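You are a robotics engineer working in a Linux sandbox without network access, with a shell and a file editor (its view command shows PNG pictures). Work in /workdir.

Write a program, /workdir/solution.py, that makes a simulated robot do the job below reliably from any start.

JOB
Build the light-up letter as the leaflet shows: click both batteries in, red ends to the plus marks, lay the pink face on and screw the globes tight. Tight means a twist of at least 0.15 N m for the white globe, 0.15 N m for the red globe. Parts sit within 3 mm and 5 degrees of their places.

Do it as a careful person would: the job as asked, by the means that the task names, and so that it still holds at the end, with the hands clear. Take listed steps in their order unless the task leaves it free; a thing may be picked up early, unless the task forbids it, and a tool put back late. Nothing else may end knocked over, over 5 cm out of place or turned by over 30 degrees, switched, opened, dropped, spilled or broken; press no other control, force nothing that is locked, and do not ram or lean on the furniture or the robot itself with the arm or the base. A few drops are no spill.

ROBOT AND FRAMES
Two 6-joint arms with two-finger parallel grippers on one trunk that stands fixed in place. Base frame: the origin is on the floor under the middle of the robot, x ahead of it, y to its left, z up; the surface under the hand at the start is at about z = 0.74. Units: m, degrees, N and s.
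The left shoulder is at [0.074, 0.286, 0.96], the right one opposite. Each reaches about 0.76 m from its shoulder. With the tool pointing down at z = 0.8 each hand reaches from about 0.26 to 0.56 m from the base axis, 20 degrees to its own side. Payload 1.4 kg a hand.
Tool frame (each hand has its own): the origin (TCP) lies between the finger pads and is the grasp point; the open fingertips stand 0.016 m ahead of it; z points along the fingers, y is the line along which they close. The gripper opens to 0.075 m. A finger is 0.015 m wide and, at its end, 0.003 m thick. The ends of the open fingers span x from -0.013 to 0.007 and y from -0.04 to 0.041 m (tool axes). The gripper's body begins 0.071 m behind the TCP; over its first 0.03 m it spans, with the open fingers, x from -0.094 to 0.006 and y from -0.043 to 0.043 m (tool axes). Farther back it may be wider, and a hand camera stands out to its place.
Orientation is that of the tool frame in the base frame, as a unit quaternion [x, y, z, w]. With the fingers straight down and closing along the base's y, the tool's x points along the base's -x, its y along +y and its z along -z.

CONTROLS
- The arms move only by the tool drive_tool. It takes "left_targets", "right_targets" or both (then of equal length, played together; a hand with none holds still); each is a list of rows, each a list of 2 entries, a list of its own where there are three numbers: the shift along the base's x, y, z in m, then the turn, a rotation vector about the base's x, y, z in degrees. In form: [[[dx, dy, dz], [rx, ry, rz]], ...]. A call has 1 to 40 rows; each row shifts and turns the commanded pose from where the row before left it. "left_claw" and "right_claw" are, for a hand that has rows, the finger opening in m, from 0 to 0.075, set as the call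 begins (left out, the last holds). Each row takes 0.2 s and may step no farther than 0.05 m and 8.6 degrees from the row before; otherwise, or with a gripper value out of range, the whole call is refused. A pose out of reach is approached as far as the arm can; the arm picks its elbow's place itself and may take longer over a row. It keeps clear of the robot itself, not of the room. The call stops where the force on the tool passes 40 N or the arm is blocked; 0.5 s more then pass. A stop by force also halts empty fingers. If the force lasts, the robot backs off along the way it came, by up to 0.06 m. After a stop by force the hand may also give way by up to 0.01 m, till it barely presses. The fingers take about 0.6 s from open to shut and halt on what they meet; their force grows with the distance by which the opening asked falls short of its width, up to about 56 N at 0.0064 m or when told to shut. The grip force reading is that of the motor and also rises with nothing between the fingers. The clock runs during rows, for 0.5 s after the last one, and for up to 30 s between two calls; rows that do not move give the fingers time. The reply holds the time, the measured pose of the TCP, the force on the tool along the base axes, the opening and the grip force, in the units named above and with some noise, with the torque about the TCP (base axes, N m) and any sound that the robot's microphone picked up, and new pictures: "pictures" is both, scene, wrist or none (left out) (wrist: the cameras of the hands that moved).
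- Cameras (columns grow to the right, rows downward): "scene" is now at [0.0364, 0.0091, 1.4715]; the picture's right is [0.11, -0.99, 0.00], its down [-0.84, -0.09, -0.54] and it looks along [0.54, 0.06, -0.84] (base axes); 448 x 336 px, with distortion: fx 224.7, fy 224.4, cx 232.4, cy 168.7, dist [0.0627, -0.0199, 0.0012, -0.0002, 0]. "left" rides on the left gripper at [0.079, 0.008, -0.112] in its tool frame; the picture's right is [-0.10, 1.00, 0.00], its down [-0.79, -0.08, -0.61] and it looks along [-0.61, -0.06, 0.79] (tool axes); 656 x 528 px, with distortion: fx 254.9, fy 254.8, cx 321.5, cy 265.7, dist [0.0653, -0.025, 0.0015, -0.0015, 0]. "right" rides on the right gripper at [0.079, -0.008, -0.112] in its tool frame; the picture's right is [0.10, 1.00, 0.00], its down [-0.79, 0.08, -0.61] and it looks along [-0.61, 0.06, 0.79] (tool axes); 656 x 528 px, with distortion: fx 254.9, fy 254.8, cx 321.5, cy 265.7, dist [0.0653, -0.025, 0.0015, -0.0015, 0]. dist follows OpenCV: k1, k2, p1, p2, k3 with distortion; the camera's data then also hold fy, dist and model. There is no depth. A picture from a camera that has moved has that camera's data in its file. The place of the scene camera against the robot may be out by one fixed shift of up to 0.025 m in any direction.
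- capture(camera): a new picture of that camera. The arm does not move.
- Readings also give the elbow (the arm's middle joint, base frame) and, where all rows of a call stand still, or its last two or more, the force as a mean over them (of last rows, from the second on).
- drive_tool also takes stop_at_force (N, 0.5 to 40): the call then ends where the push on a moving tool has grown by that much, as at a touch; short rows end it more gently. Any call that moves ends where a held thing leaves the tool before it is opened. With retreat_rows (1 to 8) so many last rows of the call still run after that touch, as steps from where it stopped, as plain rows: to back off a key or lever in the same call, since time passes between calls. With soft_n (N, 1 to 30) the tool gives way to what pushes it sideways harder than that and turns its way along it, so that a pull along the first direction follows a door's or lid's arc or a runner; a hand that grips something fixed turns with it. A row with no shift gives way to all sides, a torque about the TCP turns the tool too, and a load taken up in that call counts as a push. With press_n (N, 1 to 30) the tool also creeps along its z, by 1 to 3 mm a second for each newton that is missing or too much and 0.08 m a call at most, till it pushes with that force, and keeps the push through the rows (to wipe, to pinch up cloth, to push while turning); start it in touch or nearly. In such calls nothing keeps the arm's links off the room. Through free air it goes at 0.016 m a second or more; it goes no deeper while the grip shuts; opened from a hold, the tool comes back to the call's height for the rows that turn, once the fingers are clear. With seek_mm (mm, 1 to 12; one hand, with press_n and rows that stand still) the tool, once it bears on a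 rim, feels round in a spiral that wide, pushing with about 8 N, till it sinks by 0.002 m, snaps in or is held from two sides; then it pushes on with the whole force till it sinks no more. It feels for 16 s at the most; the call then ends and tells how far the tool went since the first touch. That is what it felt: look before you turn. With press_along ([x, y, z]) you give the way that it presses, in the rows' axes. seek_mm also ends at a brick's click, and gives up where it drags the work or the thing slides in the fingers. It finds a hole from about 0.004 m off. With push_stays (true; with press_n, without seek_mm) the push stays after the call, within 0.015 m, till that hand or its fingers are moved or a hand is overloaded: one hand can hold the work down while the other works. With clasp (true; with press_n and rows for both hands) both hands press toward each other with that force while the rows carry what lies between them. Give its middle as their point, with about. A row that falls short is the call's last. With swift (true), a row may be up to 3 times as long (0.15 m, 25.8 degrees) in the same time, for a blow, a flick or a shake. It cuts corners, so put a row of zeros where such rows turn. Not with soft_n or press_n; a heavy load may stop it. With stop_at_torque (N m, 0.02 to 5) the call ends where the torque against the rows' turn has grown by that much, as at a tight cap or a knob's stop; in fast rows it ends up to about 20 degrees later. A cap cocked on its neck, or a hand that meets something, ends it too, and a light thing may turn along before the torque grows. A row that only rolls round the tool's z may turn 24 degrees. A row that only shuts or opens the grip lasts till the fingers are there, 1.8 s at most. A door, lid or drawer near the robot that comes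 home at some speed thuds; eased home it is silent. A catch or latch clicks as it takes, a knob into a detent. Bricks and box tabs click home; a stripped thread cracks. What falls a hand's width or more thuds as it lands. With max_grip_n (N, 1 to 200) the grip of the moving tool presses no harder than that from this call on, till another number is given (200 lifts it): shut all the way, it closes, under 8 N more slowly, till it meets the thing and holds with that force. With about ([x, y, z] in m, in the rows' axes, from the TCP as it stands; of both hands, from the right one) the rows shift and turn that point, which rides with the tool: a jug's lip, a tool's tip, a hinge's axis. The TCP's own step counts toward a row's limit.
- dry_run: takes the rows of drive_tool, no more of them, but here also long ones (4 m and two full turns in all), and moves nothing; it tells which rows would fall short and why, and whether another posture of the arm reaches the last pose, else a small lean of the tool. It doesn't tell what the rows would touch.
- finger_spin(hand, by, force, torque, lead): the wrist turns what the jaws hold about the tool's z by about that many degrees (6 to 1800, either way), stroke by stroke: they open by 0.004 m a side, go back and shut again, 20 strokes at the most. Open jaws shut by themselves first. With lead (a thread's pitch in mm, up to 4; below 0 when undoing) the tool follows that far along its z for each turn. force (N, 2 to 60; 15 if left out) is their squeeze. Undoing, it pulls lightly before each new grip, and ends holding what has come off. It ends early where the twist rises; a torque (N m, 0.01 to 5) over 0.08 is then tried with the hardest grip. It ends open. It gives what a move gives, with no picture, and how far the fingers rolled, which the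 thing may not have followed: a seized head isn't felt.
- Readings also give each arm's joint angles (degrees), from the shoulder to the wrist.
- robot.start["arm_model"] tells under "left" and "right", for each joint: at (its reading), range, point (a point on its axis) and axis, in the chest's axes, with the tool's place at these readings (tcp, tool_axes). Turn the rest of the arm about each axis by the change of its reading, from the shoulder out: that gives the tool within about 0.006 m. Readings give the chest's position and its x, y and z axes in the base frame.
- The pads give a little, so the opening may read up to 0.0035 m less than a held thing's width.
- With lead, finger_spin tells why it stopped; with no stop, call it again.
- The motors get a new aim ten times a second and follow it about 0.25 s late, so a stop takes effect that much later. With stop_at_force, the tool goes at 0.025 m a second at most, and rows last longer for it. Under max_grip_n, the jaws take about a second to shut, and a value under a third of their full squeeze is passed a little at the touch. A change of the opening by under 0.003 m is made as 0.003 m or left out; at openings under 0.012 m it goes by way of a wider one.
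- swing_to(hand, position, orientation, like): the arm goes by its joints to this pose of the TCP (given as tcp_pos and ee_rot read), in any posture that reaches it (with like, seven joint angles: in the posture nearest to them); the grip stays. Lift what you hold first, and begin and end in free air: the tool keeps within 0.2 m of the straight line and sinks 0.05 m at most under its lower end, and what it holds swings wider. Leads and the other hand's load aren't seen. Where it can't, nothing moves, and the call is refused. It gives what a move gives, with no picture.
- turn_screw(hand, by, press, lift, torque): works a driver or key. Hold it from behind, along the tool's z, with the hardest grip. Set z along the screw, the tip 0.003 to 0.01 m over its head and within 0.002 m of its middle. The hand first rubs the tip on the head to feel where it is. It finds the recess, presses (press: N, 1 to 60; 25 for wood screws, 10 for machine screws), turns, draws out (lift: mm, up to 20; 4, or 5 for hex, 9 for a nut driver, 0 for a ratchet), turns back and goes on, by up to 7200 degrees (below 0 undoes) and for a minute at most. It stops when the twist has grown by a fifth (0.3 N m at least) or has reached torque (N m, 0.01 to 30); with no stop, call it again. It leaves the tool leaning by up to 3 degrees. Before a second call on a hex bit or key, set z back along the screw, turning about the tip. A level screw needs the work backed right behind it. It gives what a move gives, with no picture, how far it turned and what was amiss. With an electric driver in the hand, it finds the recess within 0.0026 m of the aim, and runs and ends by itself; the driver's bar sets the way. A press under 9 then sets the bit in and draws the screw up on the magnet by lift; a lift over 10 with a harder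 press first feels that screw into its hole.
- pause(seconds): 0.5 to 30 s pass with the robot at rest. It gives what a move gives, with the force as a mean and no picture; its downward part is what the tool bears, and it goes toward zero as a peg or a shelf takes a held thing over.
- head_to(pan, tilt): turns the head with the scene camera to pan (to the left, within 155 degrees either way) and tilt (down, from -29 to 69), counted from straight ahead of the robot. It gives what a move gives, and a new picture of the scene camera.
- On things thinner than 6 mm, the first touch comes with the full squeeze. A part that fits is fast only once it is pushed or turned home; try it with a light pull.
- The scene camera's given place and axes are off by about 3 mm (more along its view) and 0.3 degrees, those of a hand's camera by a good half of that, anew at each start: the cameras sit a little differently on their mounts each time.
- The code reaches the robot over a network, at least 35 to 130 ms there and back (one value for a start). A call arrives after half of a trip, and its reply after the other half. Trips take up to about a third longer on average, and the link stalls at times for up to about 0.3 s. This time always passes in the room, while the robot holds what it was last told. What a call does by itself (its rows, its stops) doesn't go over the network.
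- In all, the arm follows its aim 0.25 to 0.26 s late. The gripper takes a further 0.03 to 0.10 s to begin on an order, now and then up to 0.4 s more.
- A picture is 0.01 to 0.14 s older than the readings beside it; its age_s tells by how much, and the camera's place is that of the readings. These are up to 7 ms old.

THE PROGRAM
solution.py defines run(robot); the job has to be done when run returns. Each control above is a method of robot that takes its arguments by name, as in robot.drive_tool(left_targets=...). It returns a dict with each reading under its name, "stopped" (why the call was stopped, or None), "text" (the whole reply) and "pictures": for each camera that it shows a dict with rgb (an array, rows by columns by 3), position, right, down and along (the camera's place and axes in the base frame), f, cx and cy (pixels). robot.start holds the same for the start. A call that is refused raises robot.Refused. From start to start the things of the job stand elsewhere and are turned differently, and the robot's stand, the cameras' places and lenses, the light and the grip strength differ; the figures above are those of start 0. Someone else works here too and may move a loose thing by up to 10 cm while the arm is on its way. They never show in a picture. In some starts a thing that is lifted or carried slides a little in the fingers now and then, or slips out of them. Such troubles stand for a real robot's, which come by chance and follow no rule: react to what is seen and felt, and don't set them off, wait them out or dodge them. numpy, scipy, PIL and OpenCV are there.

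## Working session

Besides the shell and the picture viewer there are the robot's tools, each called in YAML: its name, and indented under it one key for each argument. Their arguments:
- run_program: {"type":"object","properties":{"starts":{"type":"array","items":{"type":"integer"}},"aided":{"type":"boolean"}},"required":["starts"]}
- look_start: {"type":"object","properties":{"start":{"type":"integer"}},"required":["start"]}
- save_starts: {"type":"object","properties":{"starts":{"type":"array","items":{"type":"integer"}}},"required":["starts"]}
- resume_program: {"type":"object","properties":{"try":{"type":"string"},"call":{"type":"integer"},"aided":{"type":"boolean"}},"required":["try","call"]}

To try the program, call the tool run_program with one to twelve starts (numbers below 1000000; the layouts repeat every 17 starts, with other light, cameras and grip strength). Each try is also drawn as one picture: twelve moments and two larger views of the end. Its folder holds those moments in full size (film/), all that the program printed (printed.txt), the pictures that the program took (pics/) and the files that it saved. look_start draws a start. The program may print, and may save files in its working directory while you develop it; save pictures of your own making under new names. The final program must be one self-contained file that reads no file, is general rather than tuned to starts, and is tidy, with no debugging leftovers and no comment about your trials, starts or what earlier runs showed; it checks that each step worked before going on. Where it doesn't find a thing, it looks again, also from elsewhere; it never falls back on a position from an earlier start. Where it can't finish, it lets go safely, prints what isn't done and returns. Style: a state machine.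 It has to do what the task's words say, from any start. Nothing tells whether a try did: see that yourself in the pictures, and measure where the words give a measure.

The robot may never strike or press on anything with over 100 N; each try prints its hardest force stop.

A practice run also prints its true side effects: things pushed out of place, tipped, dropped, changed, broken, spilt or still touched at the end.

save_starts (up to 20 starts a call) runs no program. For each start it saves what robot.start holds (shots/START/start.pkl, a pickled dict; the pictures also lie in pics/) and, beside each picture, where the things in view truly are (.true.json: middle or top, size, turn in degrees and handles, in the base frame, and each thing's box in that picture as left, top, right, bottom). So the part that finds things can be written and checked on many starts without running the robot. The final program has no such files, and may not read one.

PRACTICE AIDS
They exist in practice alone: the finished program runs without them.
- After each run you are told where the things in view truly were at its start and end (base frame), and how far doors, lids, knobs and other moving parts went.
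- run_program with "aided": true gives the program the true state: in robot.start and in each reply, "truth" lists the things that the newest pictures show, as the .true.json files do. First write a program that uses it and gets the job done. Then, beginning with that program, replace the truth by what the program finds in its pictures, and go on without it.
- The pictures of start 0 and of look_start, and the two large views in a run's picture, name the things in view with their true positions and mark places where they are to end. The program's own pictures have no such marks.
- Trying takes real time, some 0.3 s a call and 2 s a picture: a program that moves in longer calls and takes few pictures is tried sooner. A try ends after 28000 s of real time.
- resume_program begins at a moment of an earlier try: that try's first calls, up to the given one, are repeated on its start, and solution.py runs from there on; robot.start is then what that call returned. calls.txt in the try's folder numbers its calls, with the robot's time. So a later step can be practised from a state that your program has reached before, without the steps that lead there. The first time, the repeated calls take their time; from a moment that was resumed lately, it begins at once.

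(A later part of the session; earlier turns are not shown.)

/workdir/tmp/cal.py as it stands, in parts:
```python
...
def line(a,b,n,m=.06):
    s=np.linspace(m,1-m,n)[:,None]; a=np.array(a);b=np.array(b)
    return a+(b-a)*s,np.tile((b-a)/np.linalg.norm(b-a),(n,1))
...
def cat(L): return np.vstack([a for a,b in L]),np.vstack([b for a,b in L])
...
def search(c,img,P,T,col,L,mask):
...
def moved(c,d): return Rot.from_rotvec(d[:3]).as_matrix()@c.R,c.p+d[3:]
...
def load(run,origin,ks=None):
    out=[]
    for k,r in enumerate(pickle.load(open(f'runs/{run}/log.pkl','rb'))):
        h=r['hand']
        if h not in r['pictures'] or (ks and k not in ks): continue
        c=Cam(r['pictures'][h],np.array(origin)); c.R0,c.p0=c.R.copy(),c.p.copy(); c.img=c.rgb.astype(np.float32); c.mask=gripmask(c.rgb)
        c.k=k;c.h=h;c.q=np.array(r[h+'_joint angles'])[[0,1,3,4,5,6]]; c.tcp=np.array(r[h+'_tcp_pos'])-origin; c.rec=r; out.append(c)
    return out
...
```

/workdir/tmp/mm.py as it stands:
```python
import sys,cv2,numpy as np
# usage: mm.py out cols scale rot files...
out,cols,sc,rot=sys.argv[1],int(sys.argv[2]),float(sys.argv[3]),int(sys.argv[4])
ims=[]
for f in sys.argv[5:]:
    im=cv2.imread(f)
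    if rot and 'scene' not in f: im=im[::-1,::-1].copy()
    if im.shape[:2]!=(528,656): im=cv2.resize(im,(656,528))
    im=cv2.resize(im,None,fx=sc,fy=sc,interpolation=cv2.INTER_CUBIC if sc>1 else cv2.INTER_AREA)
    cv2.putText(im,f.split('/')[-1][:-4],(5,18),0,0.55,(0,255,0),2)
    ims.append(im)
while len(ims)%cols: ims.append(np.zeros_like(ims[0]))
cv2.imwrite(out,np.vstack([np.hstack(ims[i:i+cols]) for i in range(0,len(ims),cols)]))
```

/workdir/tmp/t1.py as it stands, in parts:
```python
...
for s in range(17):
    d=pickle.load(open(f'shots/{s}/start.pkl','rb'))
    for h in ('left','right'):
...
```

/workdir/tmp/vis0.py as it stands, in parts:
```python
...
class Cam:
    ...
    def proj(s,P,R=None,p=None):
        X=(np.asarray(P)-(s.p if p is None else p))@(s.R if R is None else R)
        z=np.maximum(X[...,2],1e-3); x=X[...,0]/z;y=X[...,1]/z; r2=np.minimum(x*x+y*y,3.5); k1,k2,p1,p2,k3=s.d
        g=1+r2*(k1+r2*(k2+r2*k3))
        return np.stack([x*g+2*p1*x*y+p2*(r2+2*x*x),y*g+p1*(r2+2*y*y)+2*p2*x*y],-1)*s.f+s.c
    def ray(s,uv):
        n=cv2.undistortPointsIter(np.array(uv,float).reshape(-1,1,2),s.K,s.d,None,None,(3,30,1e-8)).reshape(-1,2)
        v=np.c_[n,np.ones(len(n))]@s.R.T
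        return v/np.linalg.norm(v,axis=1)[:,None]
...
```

```bash
cd /workdir; grep '^#' runs/005_start11/printed.txt | sed 's/ q \[[^]]*\]//' | tr -s ' '; P=runs/005_start11/pics; F=($(ls $P/*right.png));  G=($(ls $P/*left.png)); python3 tmp/mm.py tmp/a.png 2 1.0 0 ${F[1]} ${G[1]} ${F[3]} ${F[5]}
```

```text
# arrive pos [ 0.7 -2.3 1.3] dq [-0.23 -0.52 0.7 -0.6 0.08 -0.2 ] F [-0.4, -0.9, 0.2] [-0.01, 0.01, -0.02]
# pause pos [ 0.7 -2.3 1.2] dq [-0.23 -0.52 0.72 -0.62 0.08 -0.2 ] F [-1.5, -0.6, 0.2] [-0.05, -0.04, 0.03]
# ax0 1 pos [ 1.5 -1.7 1.3] dq [-0.2 -0.29 0.31 -0.44 0.09 -0.18] F [-3.1, -1.5, -0.2] [-0.01, -0.02, 0.0]
# ax0 1 pos [ 1.7 -1.1 1.6] dq [-0.14 -0.21 0.1 -0.31 0.11 -0.12] F [-2.0, -1.0, 0.1] [0.01, -0.02, 0.02]
# ax0 1 pos [ 1.2 -0.3 1.5] dq [-0.03 -0.24 0.17 -0.35 0.16 -0.02] F [0.2, -0.3, 0.5] [-0.06, 0.0, 0.04]
# ax0 1 pos [ 1.4 -0.8 1.7] dq [-0.1 -0.25 0.15 -0.31 0.13 -0.08] F [-1.8, -1.0, 0.2] [-0.04, -0.04, 0.01]
# ax0 2 pos [ 0.9 -0.9 2.3] dq [-0.07 -0.51 0.49 -0.51 0.19 0.04] F [-7.5, -2.9, -1.7] [0.02, -0.09, -0.07]
# ax0 2 pos [ 0.8 -0.7 1.8] dq [-0.05 -0.49 0.57 -0.61 0.2 0.07] F [-2.2, -0.1, 0.0] [-0.02, -0.04, -0.03]
# ax0 -1 pos [ 1.8 -0.7 1.8] dq [-0.1 -0.27 0.18 -0.44 0.18 0.02] F [-2.1, -1.8, 0.1] [0.0, -0.05, 0.0]
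# ax0 -1 pos [ 2.4 -0.3 1.9] dq [-0.08 -0.1 -0.14 -0.3 0.19 0.04] F [0.9, 0.4, 0.2] [-0.04, -0.01, -0.02]
# ax0 -1 pos [ 1.2 -0.2 -0.2] dq [ 0. 0.1 -0.08 -0.2 0.23 -0. ] F [1.3, 0.6, 0.4] [-0.03, 0.01, 0.01]
# ax0 -1 pos [ 2.2 -0.4 -0.4] dq [-0.08 0.41 -0.6 0.12 0.17 -0.07] F [1.3, 0.9, -0.4] [-0.04, -0.03, 0.01]
# ax0 -2 pos [-0.3 -2.1 -4.7] dq [-0.17 0.63 -0.14 0.18 0.1 -0.09] F [3.1, 1.2, -0.1] [-0.01, 0.02, -0.01]
# ax0 -2 pos [ 0.4 -2.4 -3.2] dq [-0.23 0.66 -0.55 0.55 0.07 -0.15] F [3.7, 1.4, -0.2] [-0.01, 0.06, 0.02]
# ax1 1 pos [ 0.2 -3. -3.5] dq [-0.29 0.58 -0.33 0.41 0.04 -0.2 ] F [1.2, 0.2, -0.1] [0.01, 0.0, 0.02]
# ax1 1 pos [-0.2 -3.2 -3.5] dq [-0.29 0.47 -0.15 0.34 0.04 -0.2 ] F [2.4, -0.3, 0.0] [-0.02, 0.02, 0.0]
# ax1 1 pos [-0.3 -3.3 -3.4] dq [-0.34 0.4 -0.06 0.28 -0.09 -0.22] F [2.5, -0.3, -0.2] [0.0, 0.04, 0.03]
# ax1 1 pos [-0.6 -3.9 -3.5] dq [-0.39 0.28 0.17 0.17 -0.11 -0.27] F [0.4, -0.5, -1.1] [-0.04, 0.03, 0.01]
# ax1 2 pos [-1. -2. -2.5] dq [-0.18 0.08 0.36 -0.07 -0.11 -0.19] F [-1.7, -0.6, -0.1] [0.03, -0.02, 0.0]
# ax1 2 pos [-0.2 -2.6 -1.1] dq [-0.3 -0.14 0.47 -0.24 -0.24 -0.43] F [-2.0, -0.4, 0.2] [-0.01, 0.02, 0.03]
# ax1 -1 pos [-0.1 -1.8 -1. ] dq [-0.22 -0.03 0.24 -0.1 -0.18 -0.22] F [-0.5, -1.2, 0.0] [0.0, -0.01, 0.04]
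# ax1 -1 pos [ 0.6 -1.8 -0.5] dq [-0.25 -0. 0.12 -0.11 -0.14 -0.14] F [5.3, 2.3, 0.4] [-0.05, 0.1, 0.0]
# ax1 -1 pos [-0.4 -1.3 -1.5] dq [-0.16 0.09 0.14 0. -0.16 -0.05] F [2.7, 2.3, -0.3] [-0.04, -0.01, 0.01]
# ax1 -1 pos [-0.5 -0.2 -1.7] dq [-0.04 0.19 0.02 0.03 -0.1 0.06] F [1.1, 0.6, -0.3] [0.03, 0.03, -0.01]
# ax1 -2 pos [-0.4 0.7 -1.9] dq [ 0.06 0.31 -0.15 0.07 -0.06 0.15] F [1.3, 0.7, 0.6] [0.0, 0.01, 0.01]
# ax1 -2 pos [-0.6 0.2 -2.8] dq [ 0.04 0.4 -0.12 0.09 0.01 0.12] F [2.1, 1.3, -1.6] [0.04, -0.05, -0.02]
# ax2 1 pos [ 0. 0.1 -2.8] dq [ 0.01 0.41 -0.12 -0.03 0.03 0.08] F [2.4, 1.8, -0.7] [0.01, 0.02, -0.02]
# ax2 1 pos [-0.5 1.3 -4.4] dq [ 0.2 0.65 -0.18 -0.06 0.17 0.13] F [-3.6, -1.0, -0.8] [0.04, -0.05, 0.03]
# ax2 1 pos [-0.1 0.2 -5.2] dq [ 0.03 0.54 0.22 -0.5 0.03 0.1 ] F [-0.4, 0.9, 0.2] [-0.02, 0.01, -0.01]
# ax2 1 pos [-0.2 0.1 -5.9] dq [ 0.05 0.67 0.12 -0.4 0.13 0.1 ] F [-2.0, -1.4, -1.2] [0.04, -0.08, -0.01]
# ax2 2 pos [-0.4 -0.6 -5.6] dq [-0.06 0.51 0.34 -0.48 -0.03 0.03] F [2.7, 1.3, -1.2] [-0.01, -0.01, -0.05]
# ax2 2 pos [-1.2 -1.1 -5.2] dq [-0.03 0.29 0.63 -0.52 0.09 0.03] F [1.1, 0.8, -1.2] [0.01, -0.04, 0.0]
# ax2 -1 pos [-0.9 -0.9 -4.2] dq [-0.02 0.32 0.34 -0.26 0.1 0.03] F [-0.4, -0.1, -1.0] [-0.01, -0.03, 0.01]
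# ax2 -1 pos [-1. -0.6 -3.2] dq [ 0.01 0.27 0.19 -0.06 0.11 0.07] F [1.8, 0.3, 0.4] [0.0, 0.03, -0.03]
# ax2 -1 pos [-0.9 -0.6 -2.5] dq [ 0.02 0.15 0.25 -0.12 0.14 0.07] F [2.1, 0.7, 0.9] [-0.02, 0.02, -0.02]
# ax2 -1 pos [-1.5 -0.7 -2.3] dq [ 0.03 0.11 0.26 0.04 0.09 -0.03] F [2.2, 0.4, 0.2] [-0.05, 0.01, -0.01]
# ax2 -2 pos [-1.9 -0.8 -1.8] dq [ 0.04 -0.02 0.36 0.06 0.12 0.09] F [1.2, 0.6, 0.7] [0.0, 0.01, 0.0]
# ax2 -2 pos [-1.4 -0.8 -0.4] dq [-0.01 -0.22 0.43 -0.06 0.04 0.06] F [0.5, -0.4, 0.8] [0.0, 0.0, 0.01]
# move pos [-2.1 -1.3 -5.2] dq [-0.02 0.19 0.76 -0.42 0.07 0.06] F [-4.4, -0.2, -2.7] [0.02, -0.09, -0.05]
# dither 1.5 8 pos [-0.1 -0.7 -0.9] dq [-0.05 -0. 0.2 -0.16 0.05 0.01] F [0.0, -0.6, 0.3] [-0.05, 0.01, -0.02]
# move pos [ 0. 0.7 -0.3] dq [ 0.14 0.26 -0.41 0.33 0.19 0.05] F [1.7, 1.1, 0.7] [-0.05, 0.0, -0.04]
# dither 1.5 8 pos [ 0.3 0.3 -1.1] dq [ 0. 0.16 -0.02 -0.15 -0.06 -0.05] F [-0.1, 0.3, -0.2] [0.01, -0.01, -0.02]
# move pos [ 0.3 -2. 2.9] dq [-0.29 -0.69 0.66 -0.37 -0.32 -0.29] F [-7.0, -4.0, -0.3] [0.03, -0.02, -0.02]
# dither 1.5 8 pos [-0.3 -0.8 0.5] dq [-0.04 -0.27 0.4 -0.22 0.08 -0.01] F [6.5, 2.9, 0.3] [-0.04, 0.04, 0.0]
# move pos [-1.1 1.1 -2.7] dq [ 0.24 0.31 0.06 -0.08 0.21 0.15] F [5.2, 2.1, -0.2] [-0.03, 0.03, -0.04]
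# dither 1 8 pos [-0.4 0.2 -0.2] dq [ 0.03 -0.05 0.14 -0.09 -0.05 -0.02] F [-0.6, 0.5, 0.5] [0.01, -0.01, 0.05]
# move pos [-0.9 -0. -3.6] dq [ 0. 0.68 -0.44 0.48 -0.12 0.02] F [5.1, 1.8, 0.3] [-0.04, 0.12, 0.05]
# dither 1 8 pos [ 0.7 -0.6 0.1] dq [-0.14 0.16 -0.32 0.28 -0.15 -0.15] F [0.7, 1.0, 0.1] [0.05, 0.03, 0.0]
# move pos [ 1.2 -0.8 2.2] dq [-0.07 -0.54 0.55 -0.67 0.19 -0.09] F [-2.8, -1.6, 0.0] [-0.02, -0.09, -0.04]
# dither 1 8 pos [-1.1 -0.6 -1.4] dq [-0.01 0.03 0.2 0.03 -0.01 -0.05] F [-1.5, -1.6, -0.7] [0.05, -0.01, -0.01]
# move pos [ 1.5 -2.4 3.3] dq [-0.37 -0.34 -0.12 0.19 -0.27 -0.38] F [-8.6, -3.9, -1.5] [0.03, -0.06, -0.03]
# dither 1 14 pos [ 0.4 -0.3 -0.3] dq [-0.07 0.07 -0.06 -0.02 -0.09 -0.12] F [0.4, -0.9, -0.2] [0.04, 0.01, 0.03]
# move pos [ 1.2 -1.2 1.8] dq [-0.13 -0.34 0.28 -0.37 0.1 -0.11] F [-7.4, -2.1, 0.4] [0.03, -0.04, -0.06]
# dither 1 14 pos [-0.1 -0.3 -0.3] dq [-0.06 0.09 -0.13 0.17 -0.1 -0.08] F [-2.1, -0.2, -1.0] [0.03, -0.02, -0.05]
# move pos [ 1. -0.9 5.2] dq [-0.18 -0.39 -0.46 0.6 -0.22 -0.32] F [1.8, 0.3, 0.9] [-0.01, 0.11, 0.03]
# dither 1 14 pos [-0.4 -1.6 -0.6] dq [-0.1 -0.04 0.18 0.02 0.04 -0.4 ] F [-1.7, -0.9, -0.5] [-0.04, -0.02, 0.0]
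# move pos [ 1.1 -2. -1.8] dq [-0.27 0.71 -0.91 0.82 -0.13 -0.51] F [7.6, 3.0, -0.7] [-0.01, 0.05, 0.03]
# dither 2 14 pos [-0.5 -1.2 0.3] dq [-0.05 -0.18 0.22 0.01 0.11 -0.25] F [0.4, 0.0, 0.3] [-0.01, 0.02, -0.01]
# move pos [ 1.9 -1.7 4.4] dq [-0.26 -0.44 -0.19 0.16 -0.1 -0.45] F [0.7, 0.5, 0.5] [-0.04, 0.07, 0.0]
# dither 2 14 pos [-0.5 -0.4 -0.5] dq [-0. 0.02 0.05 0.06 -0.01 -0.18] F [0.2, 0.0, 2.0] [0.01, 0.05, -0.01]
# move pos [-0.6 0.7 1.3] dq [ 0.12 -0.46 0.58 -0.45 0.06 0.03] F [-7.3, -3.2, -0.4] [0.06, -0.11, 0.0]
# dither 2 14 pos [ 0.3 -0.9 0.3] dq [-0.04 -0.1 0.13 -0.09 0.16 -0.14] F [-0.9, -0.6, 0.2] [-0.01, -0.01, 0.01]
# slow pos [ 0.2 -2.5 -3.4] dq [-0.26 0.46 -0.12 0.16 -0.08 -0.4 ] F [7.4, 3.6, -0.4] [-0.01, 0.0, 0.02]
# slow pos [0.3 1. 1. ] dq [ 0.19 -0.29 0.38 -0.49 0.32 0.05] F [-3.0, -0.2, 0.2] [-0.01, -0.03, -0.05]
# slow pos [-1.1 -1.8 0.5] dq [-0.19 -0.12 0. 0.46 -0.24 -0.29] F [-2.0, -1.6, 0.3] [0.02, 0.06, 0.06]
# slow pos [ 2.3 1.3 -3.1] dq [-0.03 0.77 -0.59 -0.21 -0.23 -0.28] F [3.3, -0.2, 0.5] [0.03, -0.01, 0.0]
```

View /workdir/tmp/a.png

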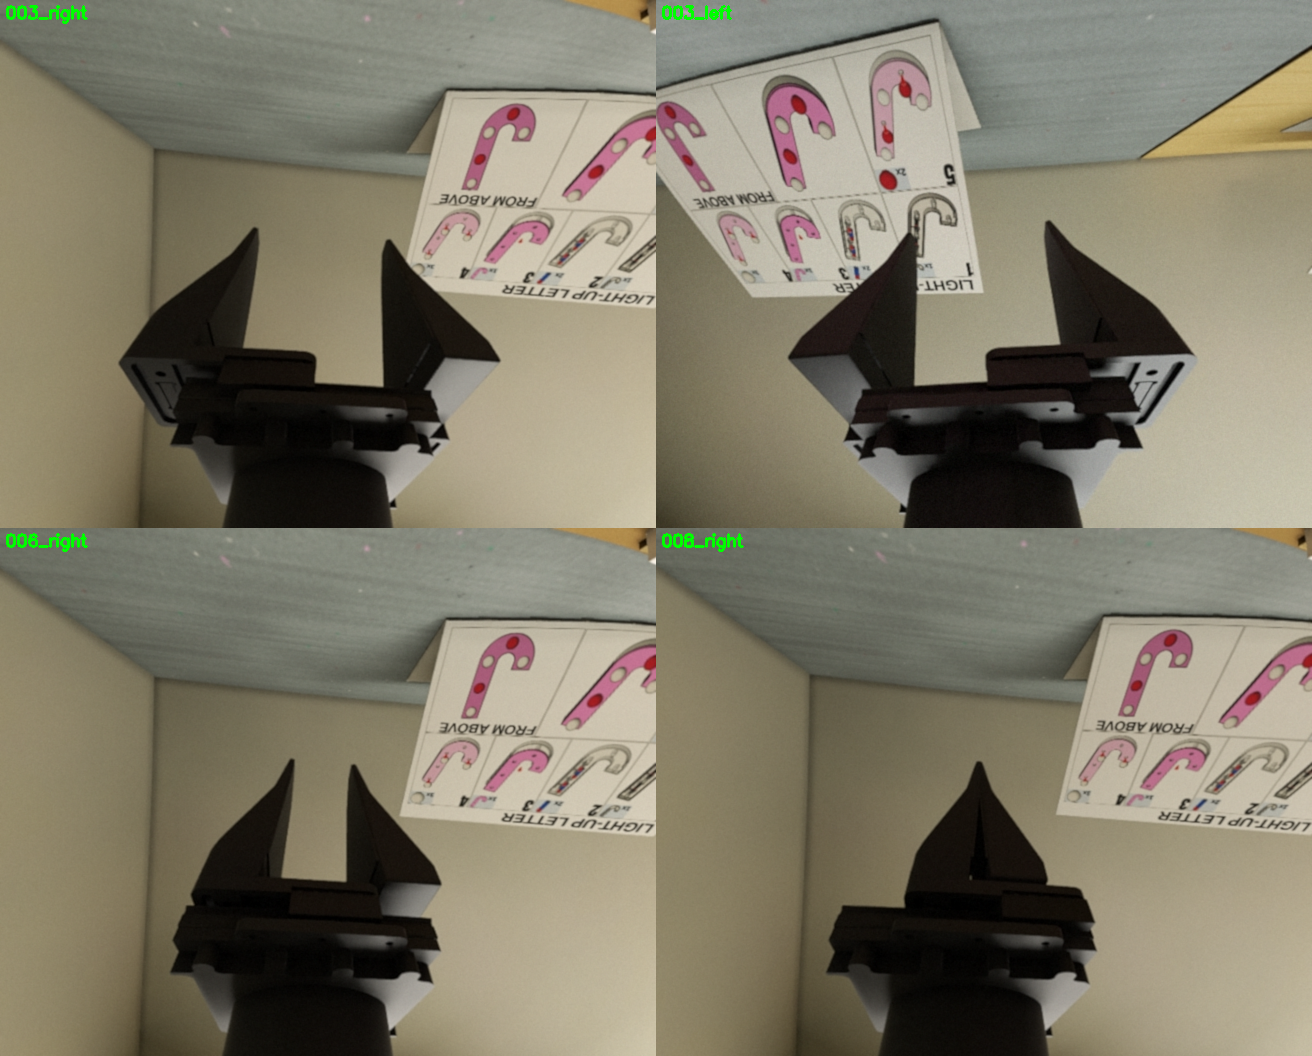

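```bash
cd /workdir; cat > tmp/fing.py <<'E'
import sys; sys.path.insert(0,'tmp')
from vis0 import *
from scipy.optimize import least_squares
L=pickle.load(open('runs/005_start11/log.pkl','rb'))[2:7]
ims=[]
for r in (L[0],L[2]):
    rgb=r['pictures']['right']['rgb']; g=cv2.resize(rgb,None,fx=4,fy=4,interpolation=cv2.INTER_CUBIC)
    m=(g.max(2)<75).astype(np.uint8); m[:4*215]=0; m=cv2.morphologyEx(m,cv2.MORPH_OPEN,np.ones((5,5)))
    c=max(cv2.findContours(m,0,1)[0],key=len); p=(cv2.approxPolyDP(c,4,True)[:,0]+.5)/4-.5
    print(r['right_width'],[tuple(x.round(1).tolist()) for x in p if x[1]<392])
    g=np.clip(g.astype(float)*2,0,255).astype(np.uint8)
    for x in p: cv2.circle(g,tuple(((x+.5)*4).astype(int)),3,(255,0,0),-1)
    ims.append(cv2.resize(g[215*4:400*4,105*4:520*4,::-1],None,fx=.75,fy=.75))
cv2.imwrite('tmp/a.png',np.vstack(ims))
E
python3 tmp/fing.py
```

```text
0.075 [(253.4, 227.1), (228.9, 255.1), (163.1, 303.9), (150.1, 315.6), (119.4, 360.6), (118.9, 363.6), (430.6, 390.9), (425.1, 389.6), (424.1, 387.6), (443.9, 358.6), (459.1, 358.1), (498.4, 361.1), (498.6, 358.4), (487.6, 341.1), (411.6, 269.6), (389.6, 239.4), (385.4, 241.4), (381.6, 259.1), (382.6, 386.6), (315.4, 382.9), (313.9, 381.1), (315.4, 358.6), (310.6, 353.1), (295.6, 350.4), (243.4, 347.9), (242.4, 344.9), (252.9, 284.9), (258.1, 244.1), (257.6, 229.1)]
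0.033 [(290.4, 230.6), (274.1, 257.6), (218.4, 311.4), (210.4, 322.1), (190.4, 365.4), (193.4, 376.1), (185.9, 377.6), (430.4, 391.1), (392.6, 386.9), (387.6, 385.1), (387.1, 383.6), (393.1, 367.1), (406.4, 356.1), (439.6, 356.6), (439.6, 352.4), (432.9, 337.1), (369.1, 263.9), (354.4, 236.4), (351.1, 237.1), (348.1, 252.6), (346.1, 352.6), (341.9, 353.9), (281.1, 349.1), (280.9, 342.4), (290.1, 279.6), (293.6, 231.4)]
```

View /workdir/tmp/a.png

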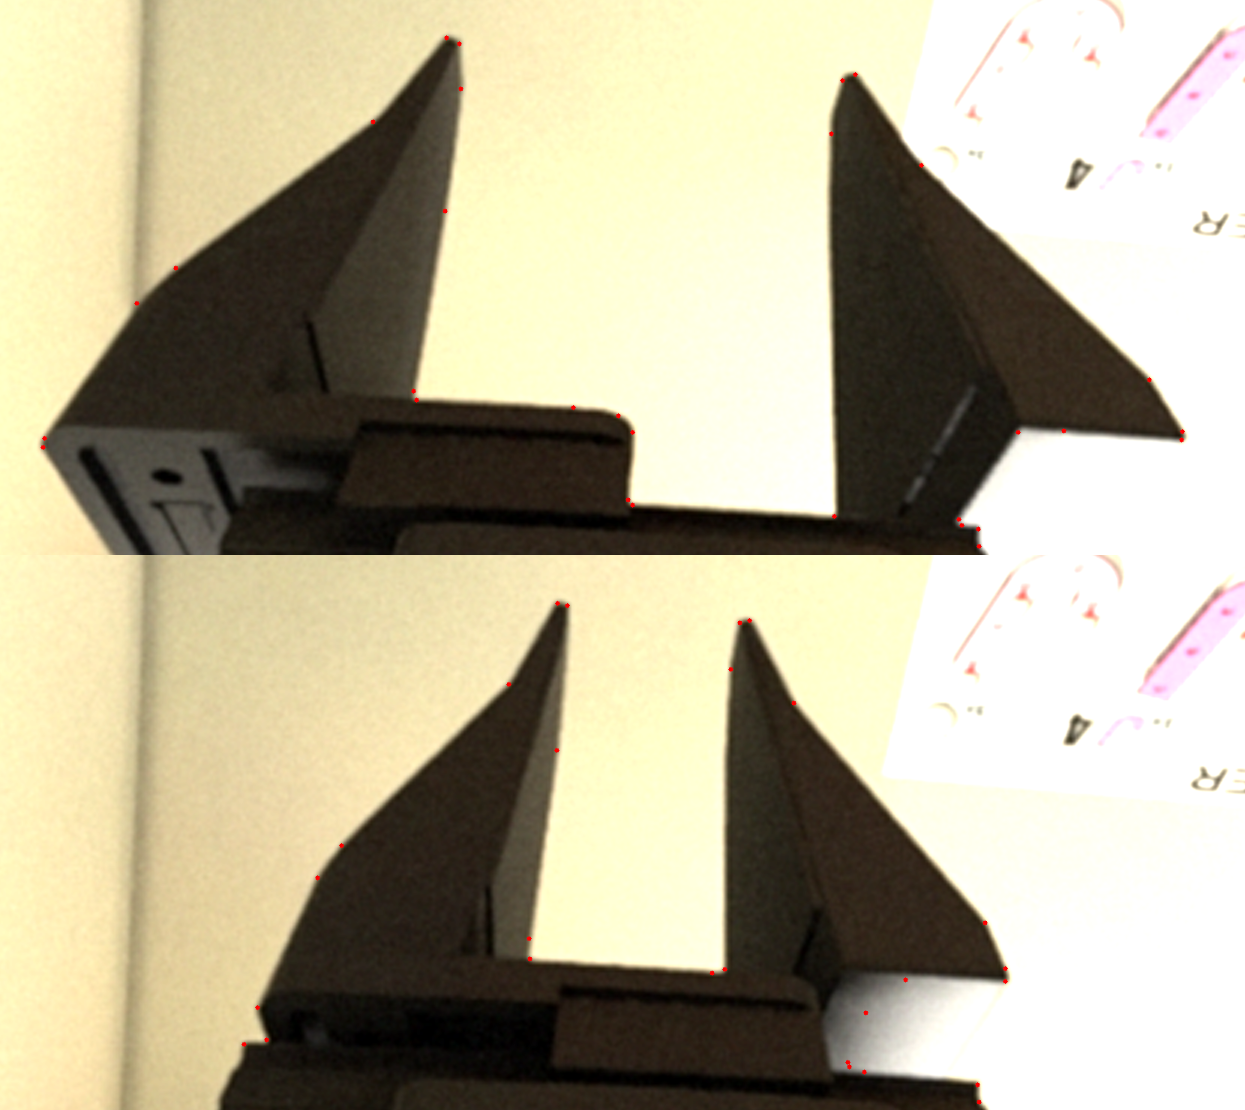

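```bash
cd /workdir; cat > tmp/fing2.py <<'E'
import sys; sys.path.insert(0,'tmp')
from cal import *
def nominal(h):
    P=[];Rs=[]
    for s in range(17):
        d=pickle.load(open(f'shots/{s}/start.pkl','rb')); c=Cam(d['pictures'][h]); R=Rot.from_quat(d[h+'_ee_rot']).as_matrix()
        P.append(R.T@(c.p-d[h+'_tcp_pos'])); Rs.append(R.T@c.R)
    return np.mean(P,0),Rot.from_matrix(Rs).mean().as_matrix()
N={h:nominal(h) for h in('left','right')}; print(N)
def mk(r,h,g):
    c=Cam(r['pictures'][h]); c.p,c.R=N[h][0].copy(),N[h][1].copy(); c.w=r[h+'_width']; c.g=(g,h); c.img=c.rgb.astype(np.float32); c.h=h; return c
L=pickle.load(open('runs/005_start11/log.pkl','rb'))[2:6]
C=[mk(r,h,11) for r in L for h in N]+[mk(pickle.load(open(f'shots/{s}/start.pkl','rb')),h,s) for s in range(17) for h in N]
c=mk(L[0],'right',11); c.p=c.p+[.0033,0,-.002]
def tri(u,v):
    a,b=c.ray([u,v]); s=np.linalg.lstsq(np.c_[a,-b],[0,-.021,0],rcond=None)[0]; X=c.p+a*s[0]; return [X[0],-X[1]-.0375,X[2]]
def pl(u):
    a=c.ray([u])[0]; X=c.p+a*(-.0375-c.p[1])/a[1]; return [X[0],0,X[2]]
V=np.array([pl((242.4,344.9)),pl((252.9,284.9)),pl((258.1,244.1)),pl((257.6,229.1)),tri((253.4,227.1),(290.4,230.6)),tri((228.9,255.1),(274.1,257.6)),tri((157,309),(214,316)),tri((119,362),(190.4,365.4))])
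print(V*1e3)
NS=[6,6,3,1,6,10,5]
def edges(V,w):
    L=[]
    for sg in(-1,1):
        X=V*[1,sg,1]+[0,sg*w/2,0]
        for k,n in enumerate(NS):
            P,T=line(X[k],X[k+1],n,.15 if n>1 else .5); L.append((P,T*-sg))
    return cat(L)
G=sorted({c.g for c in C}); D={g:np.zeros(6) for g in G}; D[(11,'right')][3:]=[.0033,0,-.002]
for it,Lr in enumerate((9,6,4,3,2,2)):
    for c in C:
        c.R,c.p=N[c.h][1],N[c.h][0]; c.R,c.p=moved(c,D[c.g]); P,T=edges(V,c.w)
        c.m,c.n,c.ok=search(c,c.img,P,T,np.tile([-.33]*3,(len(P),1)),Lr,np.zeros((528,656))); c.R,c.p=N[c.h][1],N[c.h][0]
    V0=V.copy()
    def res(x):
        W=V0+x[:24].reshape(8,3); o=[]
        for c in C:
            d=x[24+6*G.index(c.g):][:6]; o.append(((c.proj(edges(W,c.w)[0],*moved(c,d))-c.m)*c.n).sum(1)[c.ok])
        return np.r_[np.concatenate(o),x[:24]/(.003 if it else 1e-4),(x[24:].reshape(-1,6)/np.r_[[.002]*3,[.004]*3]).ravel()*.3]
    o=least_squares(res,np.r_[np.zeros(24),np.concatenate([D[g] for g in G])],loss='cauchy',f_scale=max(.4,Lr/6),x_scale=.001,max_nfev=6)
    V=V0+o.x[:24].reshape(8,3); D={g:o.x[24+6*i:][:6] for i,g in enumerate(G)}
    print(it,np.median(np.abs(o.fun)),sum(c.ok.sum() for c in C))
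print((V*1e3).round(2).tolist())
for g in G: print(g,np.degrees(D[g][:3]).round(2),(D[g][3:]*1e3).round(1))
E
time python3 tmp/fing2.py
```

```text
{'left': (array([ 0.0789,  0.0077, -0.1128]), array([[-0.097 , -0.7873, -0.6089],
       [ 0.9953, -0.0766, -0.0595],
       [ 0.0002, -0.6118,  0.791 ]])), 'right': (array([ 0.079 , -0.0076, -0.1125]), array([[ 0.0976, -0.7871, -0.6091],
       [ 0.9952,  0.0772,  0.0596],
       [ 0.0001, -0.612 ,  0.7908]]))}
[[-36.6144   0.     -32.9252]
 [-21.0335   0.      -3.4797]
 [ -5.3979   0.      15.9832]
 [  4.239    0.      17.2538]
 [  6.7211   1.7495  14.8708]
 [  8.1588   6.6909 -15.4529]
 [  3.2601  24.7721 -46.2989]
 [  3.3835  24.9416 -68.1648]]
0 0.24645997938510592 3036
1 0.1764650857138663 3076
2 0.1295305180770711 3051
3 0.07865097696057938 2983
4 0.07146564652134951 2938
5 0.06991213125471366 2938
[[-45.79, 2.13, -29.72], [-17.64, 0.22, 1.28], [-4.95, 0.27, 15.63], [5.57, 0.4, 15.92], [5.96, 2.85, 15.22], [6.17, 7.51, -11.99], [6.01, 23.58, -49.97], [3.87, 25.14, -68.28]]
(0, 'left') [-0.04  0.13 -0.12] [-3.4 -1.   2. ]
(0, 'right') [-0.09  0.01  0.01] [-0.1 -1.6 -1. ]
(1, 'left') [-0.08  0.21  0.02] [-0.9 -0.   3.1]
(1, 'right') [-0.11 -0.05 -0.03] [-2.6  0.8  1.1]
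(2, 'left') [-0.1  -0.07 -0.03] [-2.1  0.2 -1. ]
(2, 'right') [-0.25 -0.01  0.19] [-1.8  0.9 -0.2]
(3, 'left') [-0.02 -0.06  0.16] [ 0.4 -0.1 -1.2]
(3, 'right') [-0.21 -0.13  0.04] [ 0.7  1.  -0.9]
(4, 'left') [-0.09 -0.01  0.01] [ 1.7 -0.4 -0.5]
(4, 'right') [-0.06 -0.05 -0.06] [ 2.1 -0.4 -1.8]
(5, 'left') [ 0.03  0.04 -0.03] [-0.5 -0.2 -0. ]
(5, 'right') [-0.04 -0.1  -0.23] [ 1.3  1.1 -1. ]
(6, 'left') [-0.    0.06 -0.01] [-0.4  0.6  1.5]
(6, 'right') [-0.01 -0.03  0.01] [ 0.5  0.5 -1.9]
(7, 'left') [-0.1   0.29  0.05] [0.1 1.8 1.2]
(7, 'right') [ 0.07 -0.06 -0.09] [-0.2  0.4 -1.1]
(8, 'left') [-0.06 -0.05 -0.08] [ 2.7  0.1 -2. ]
(8, 'right') [-0.1   0.05  0.03] [-0.  -0.4 -3.8]
(9, 'left') [ 0.08  0.08 -0.1 ] [-2.4 -1.3  1. ]
(9, 'right') [0.01 0.   0.03] [ 2.3  1.  -1.7]
(10, 'left') [-0.01 -0.05 -0.04] [ 4.5  1.8 -2.9]
(10, 'right') [-0.07  0.01 -0.02] [ 2.  -0.3 -1.6]
(11, 'left') [-0.13 -0.11 -0.06] [-2.4 -1.   0.9]
(11, 'right') [ 0.18 -0.04 -0.07] [ 3.2 -0.3 -2.2]
(12, 'left') [-0.27  0.04 -0.01] [-0.4  0.8 -0.8]
(12, 'right') [-0.22  0.02 -0.01] [ 0.1  0.5 -3.2]
(13, 'left') [-0.04  0.    0.13] [-2.4  0.1 -0.4]
(13, 'right') [-0.04  0.22 -0.02] [-1.5 -1.6  1.7]
(14, 'left') [-0.09  0.06  0.07] [ 0.2 -0.4 -0.5]
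(14, 'right') [-0.07 -0.16 -0.02] [ 0.3  0.7 -0.5]
(15, 'left') [-0.01  0.14  0.07] [ 2.4 -0.   2.2]
(15, 'right') [-0.2  -0.02 -0.05] [ 1.3  0.3 -1.2]
(16, 'left') [-0.21  0.12  0.01] [-0.1 -1.2  1.8]
(16, 'right') [-0.15 -0.06 -0.08] [-0.5 -0.1  0.9]
real	1m19.812s
user	1m25.387s
sys	0m0.477s
```

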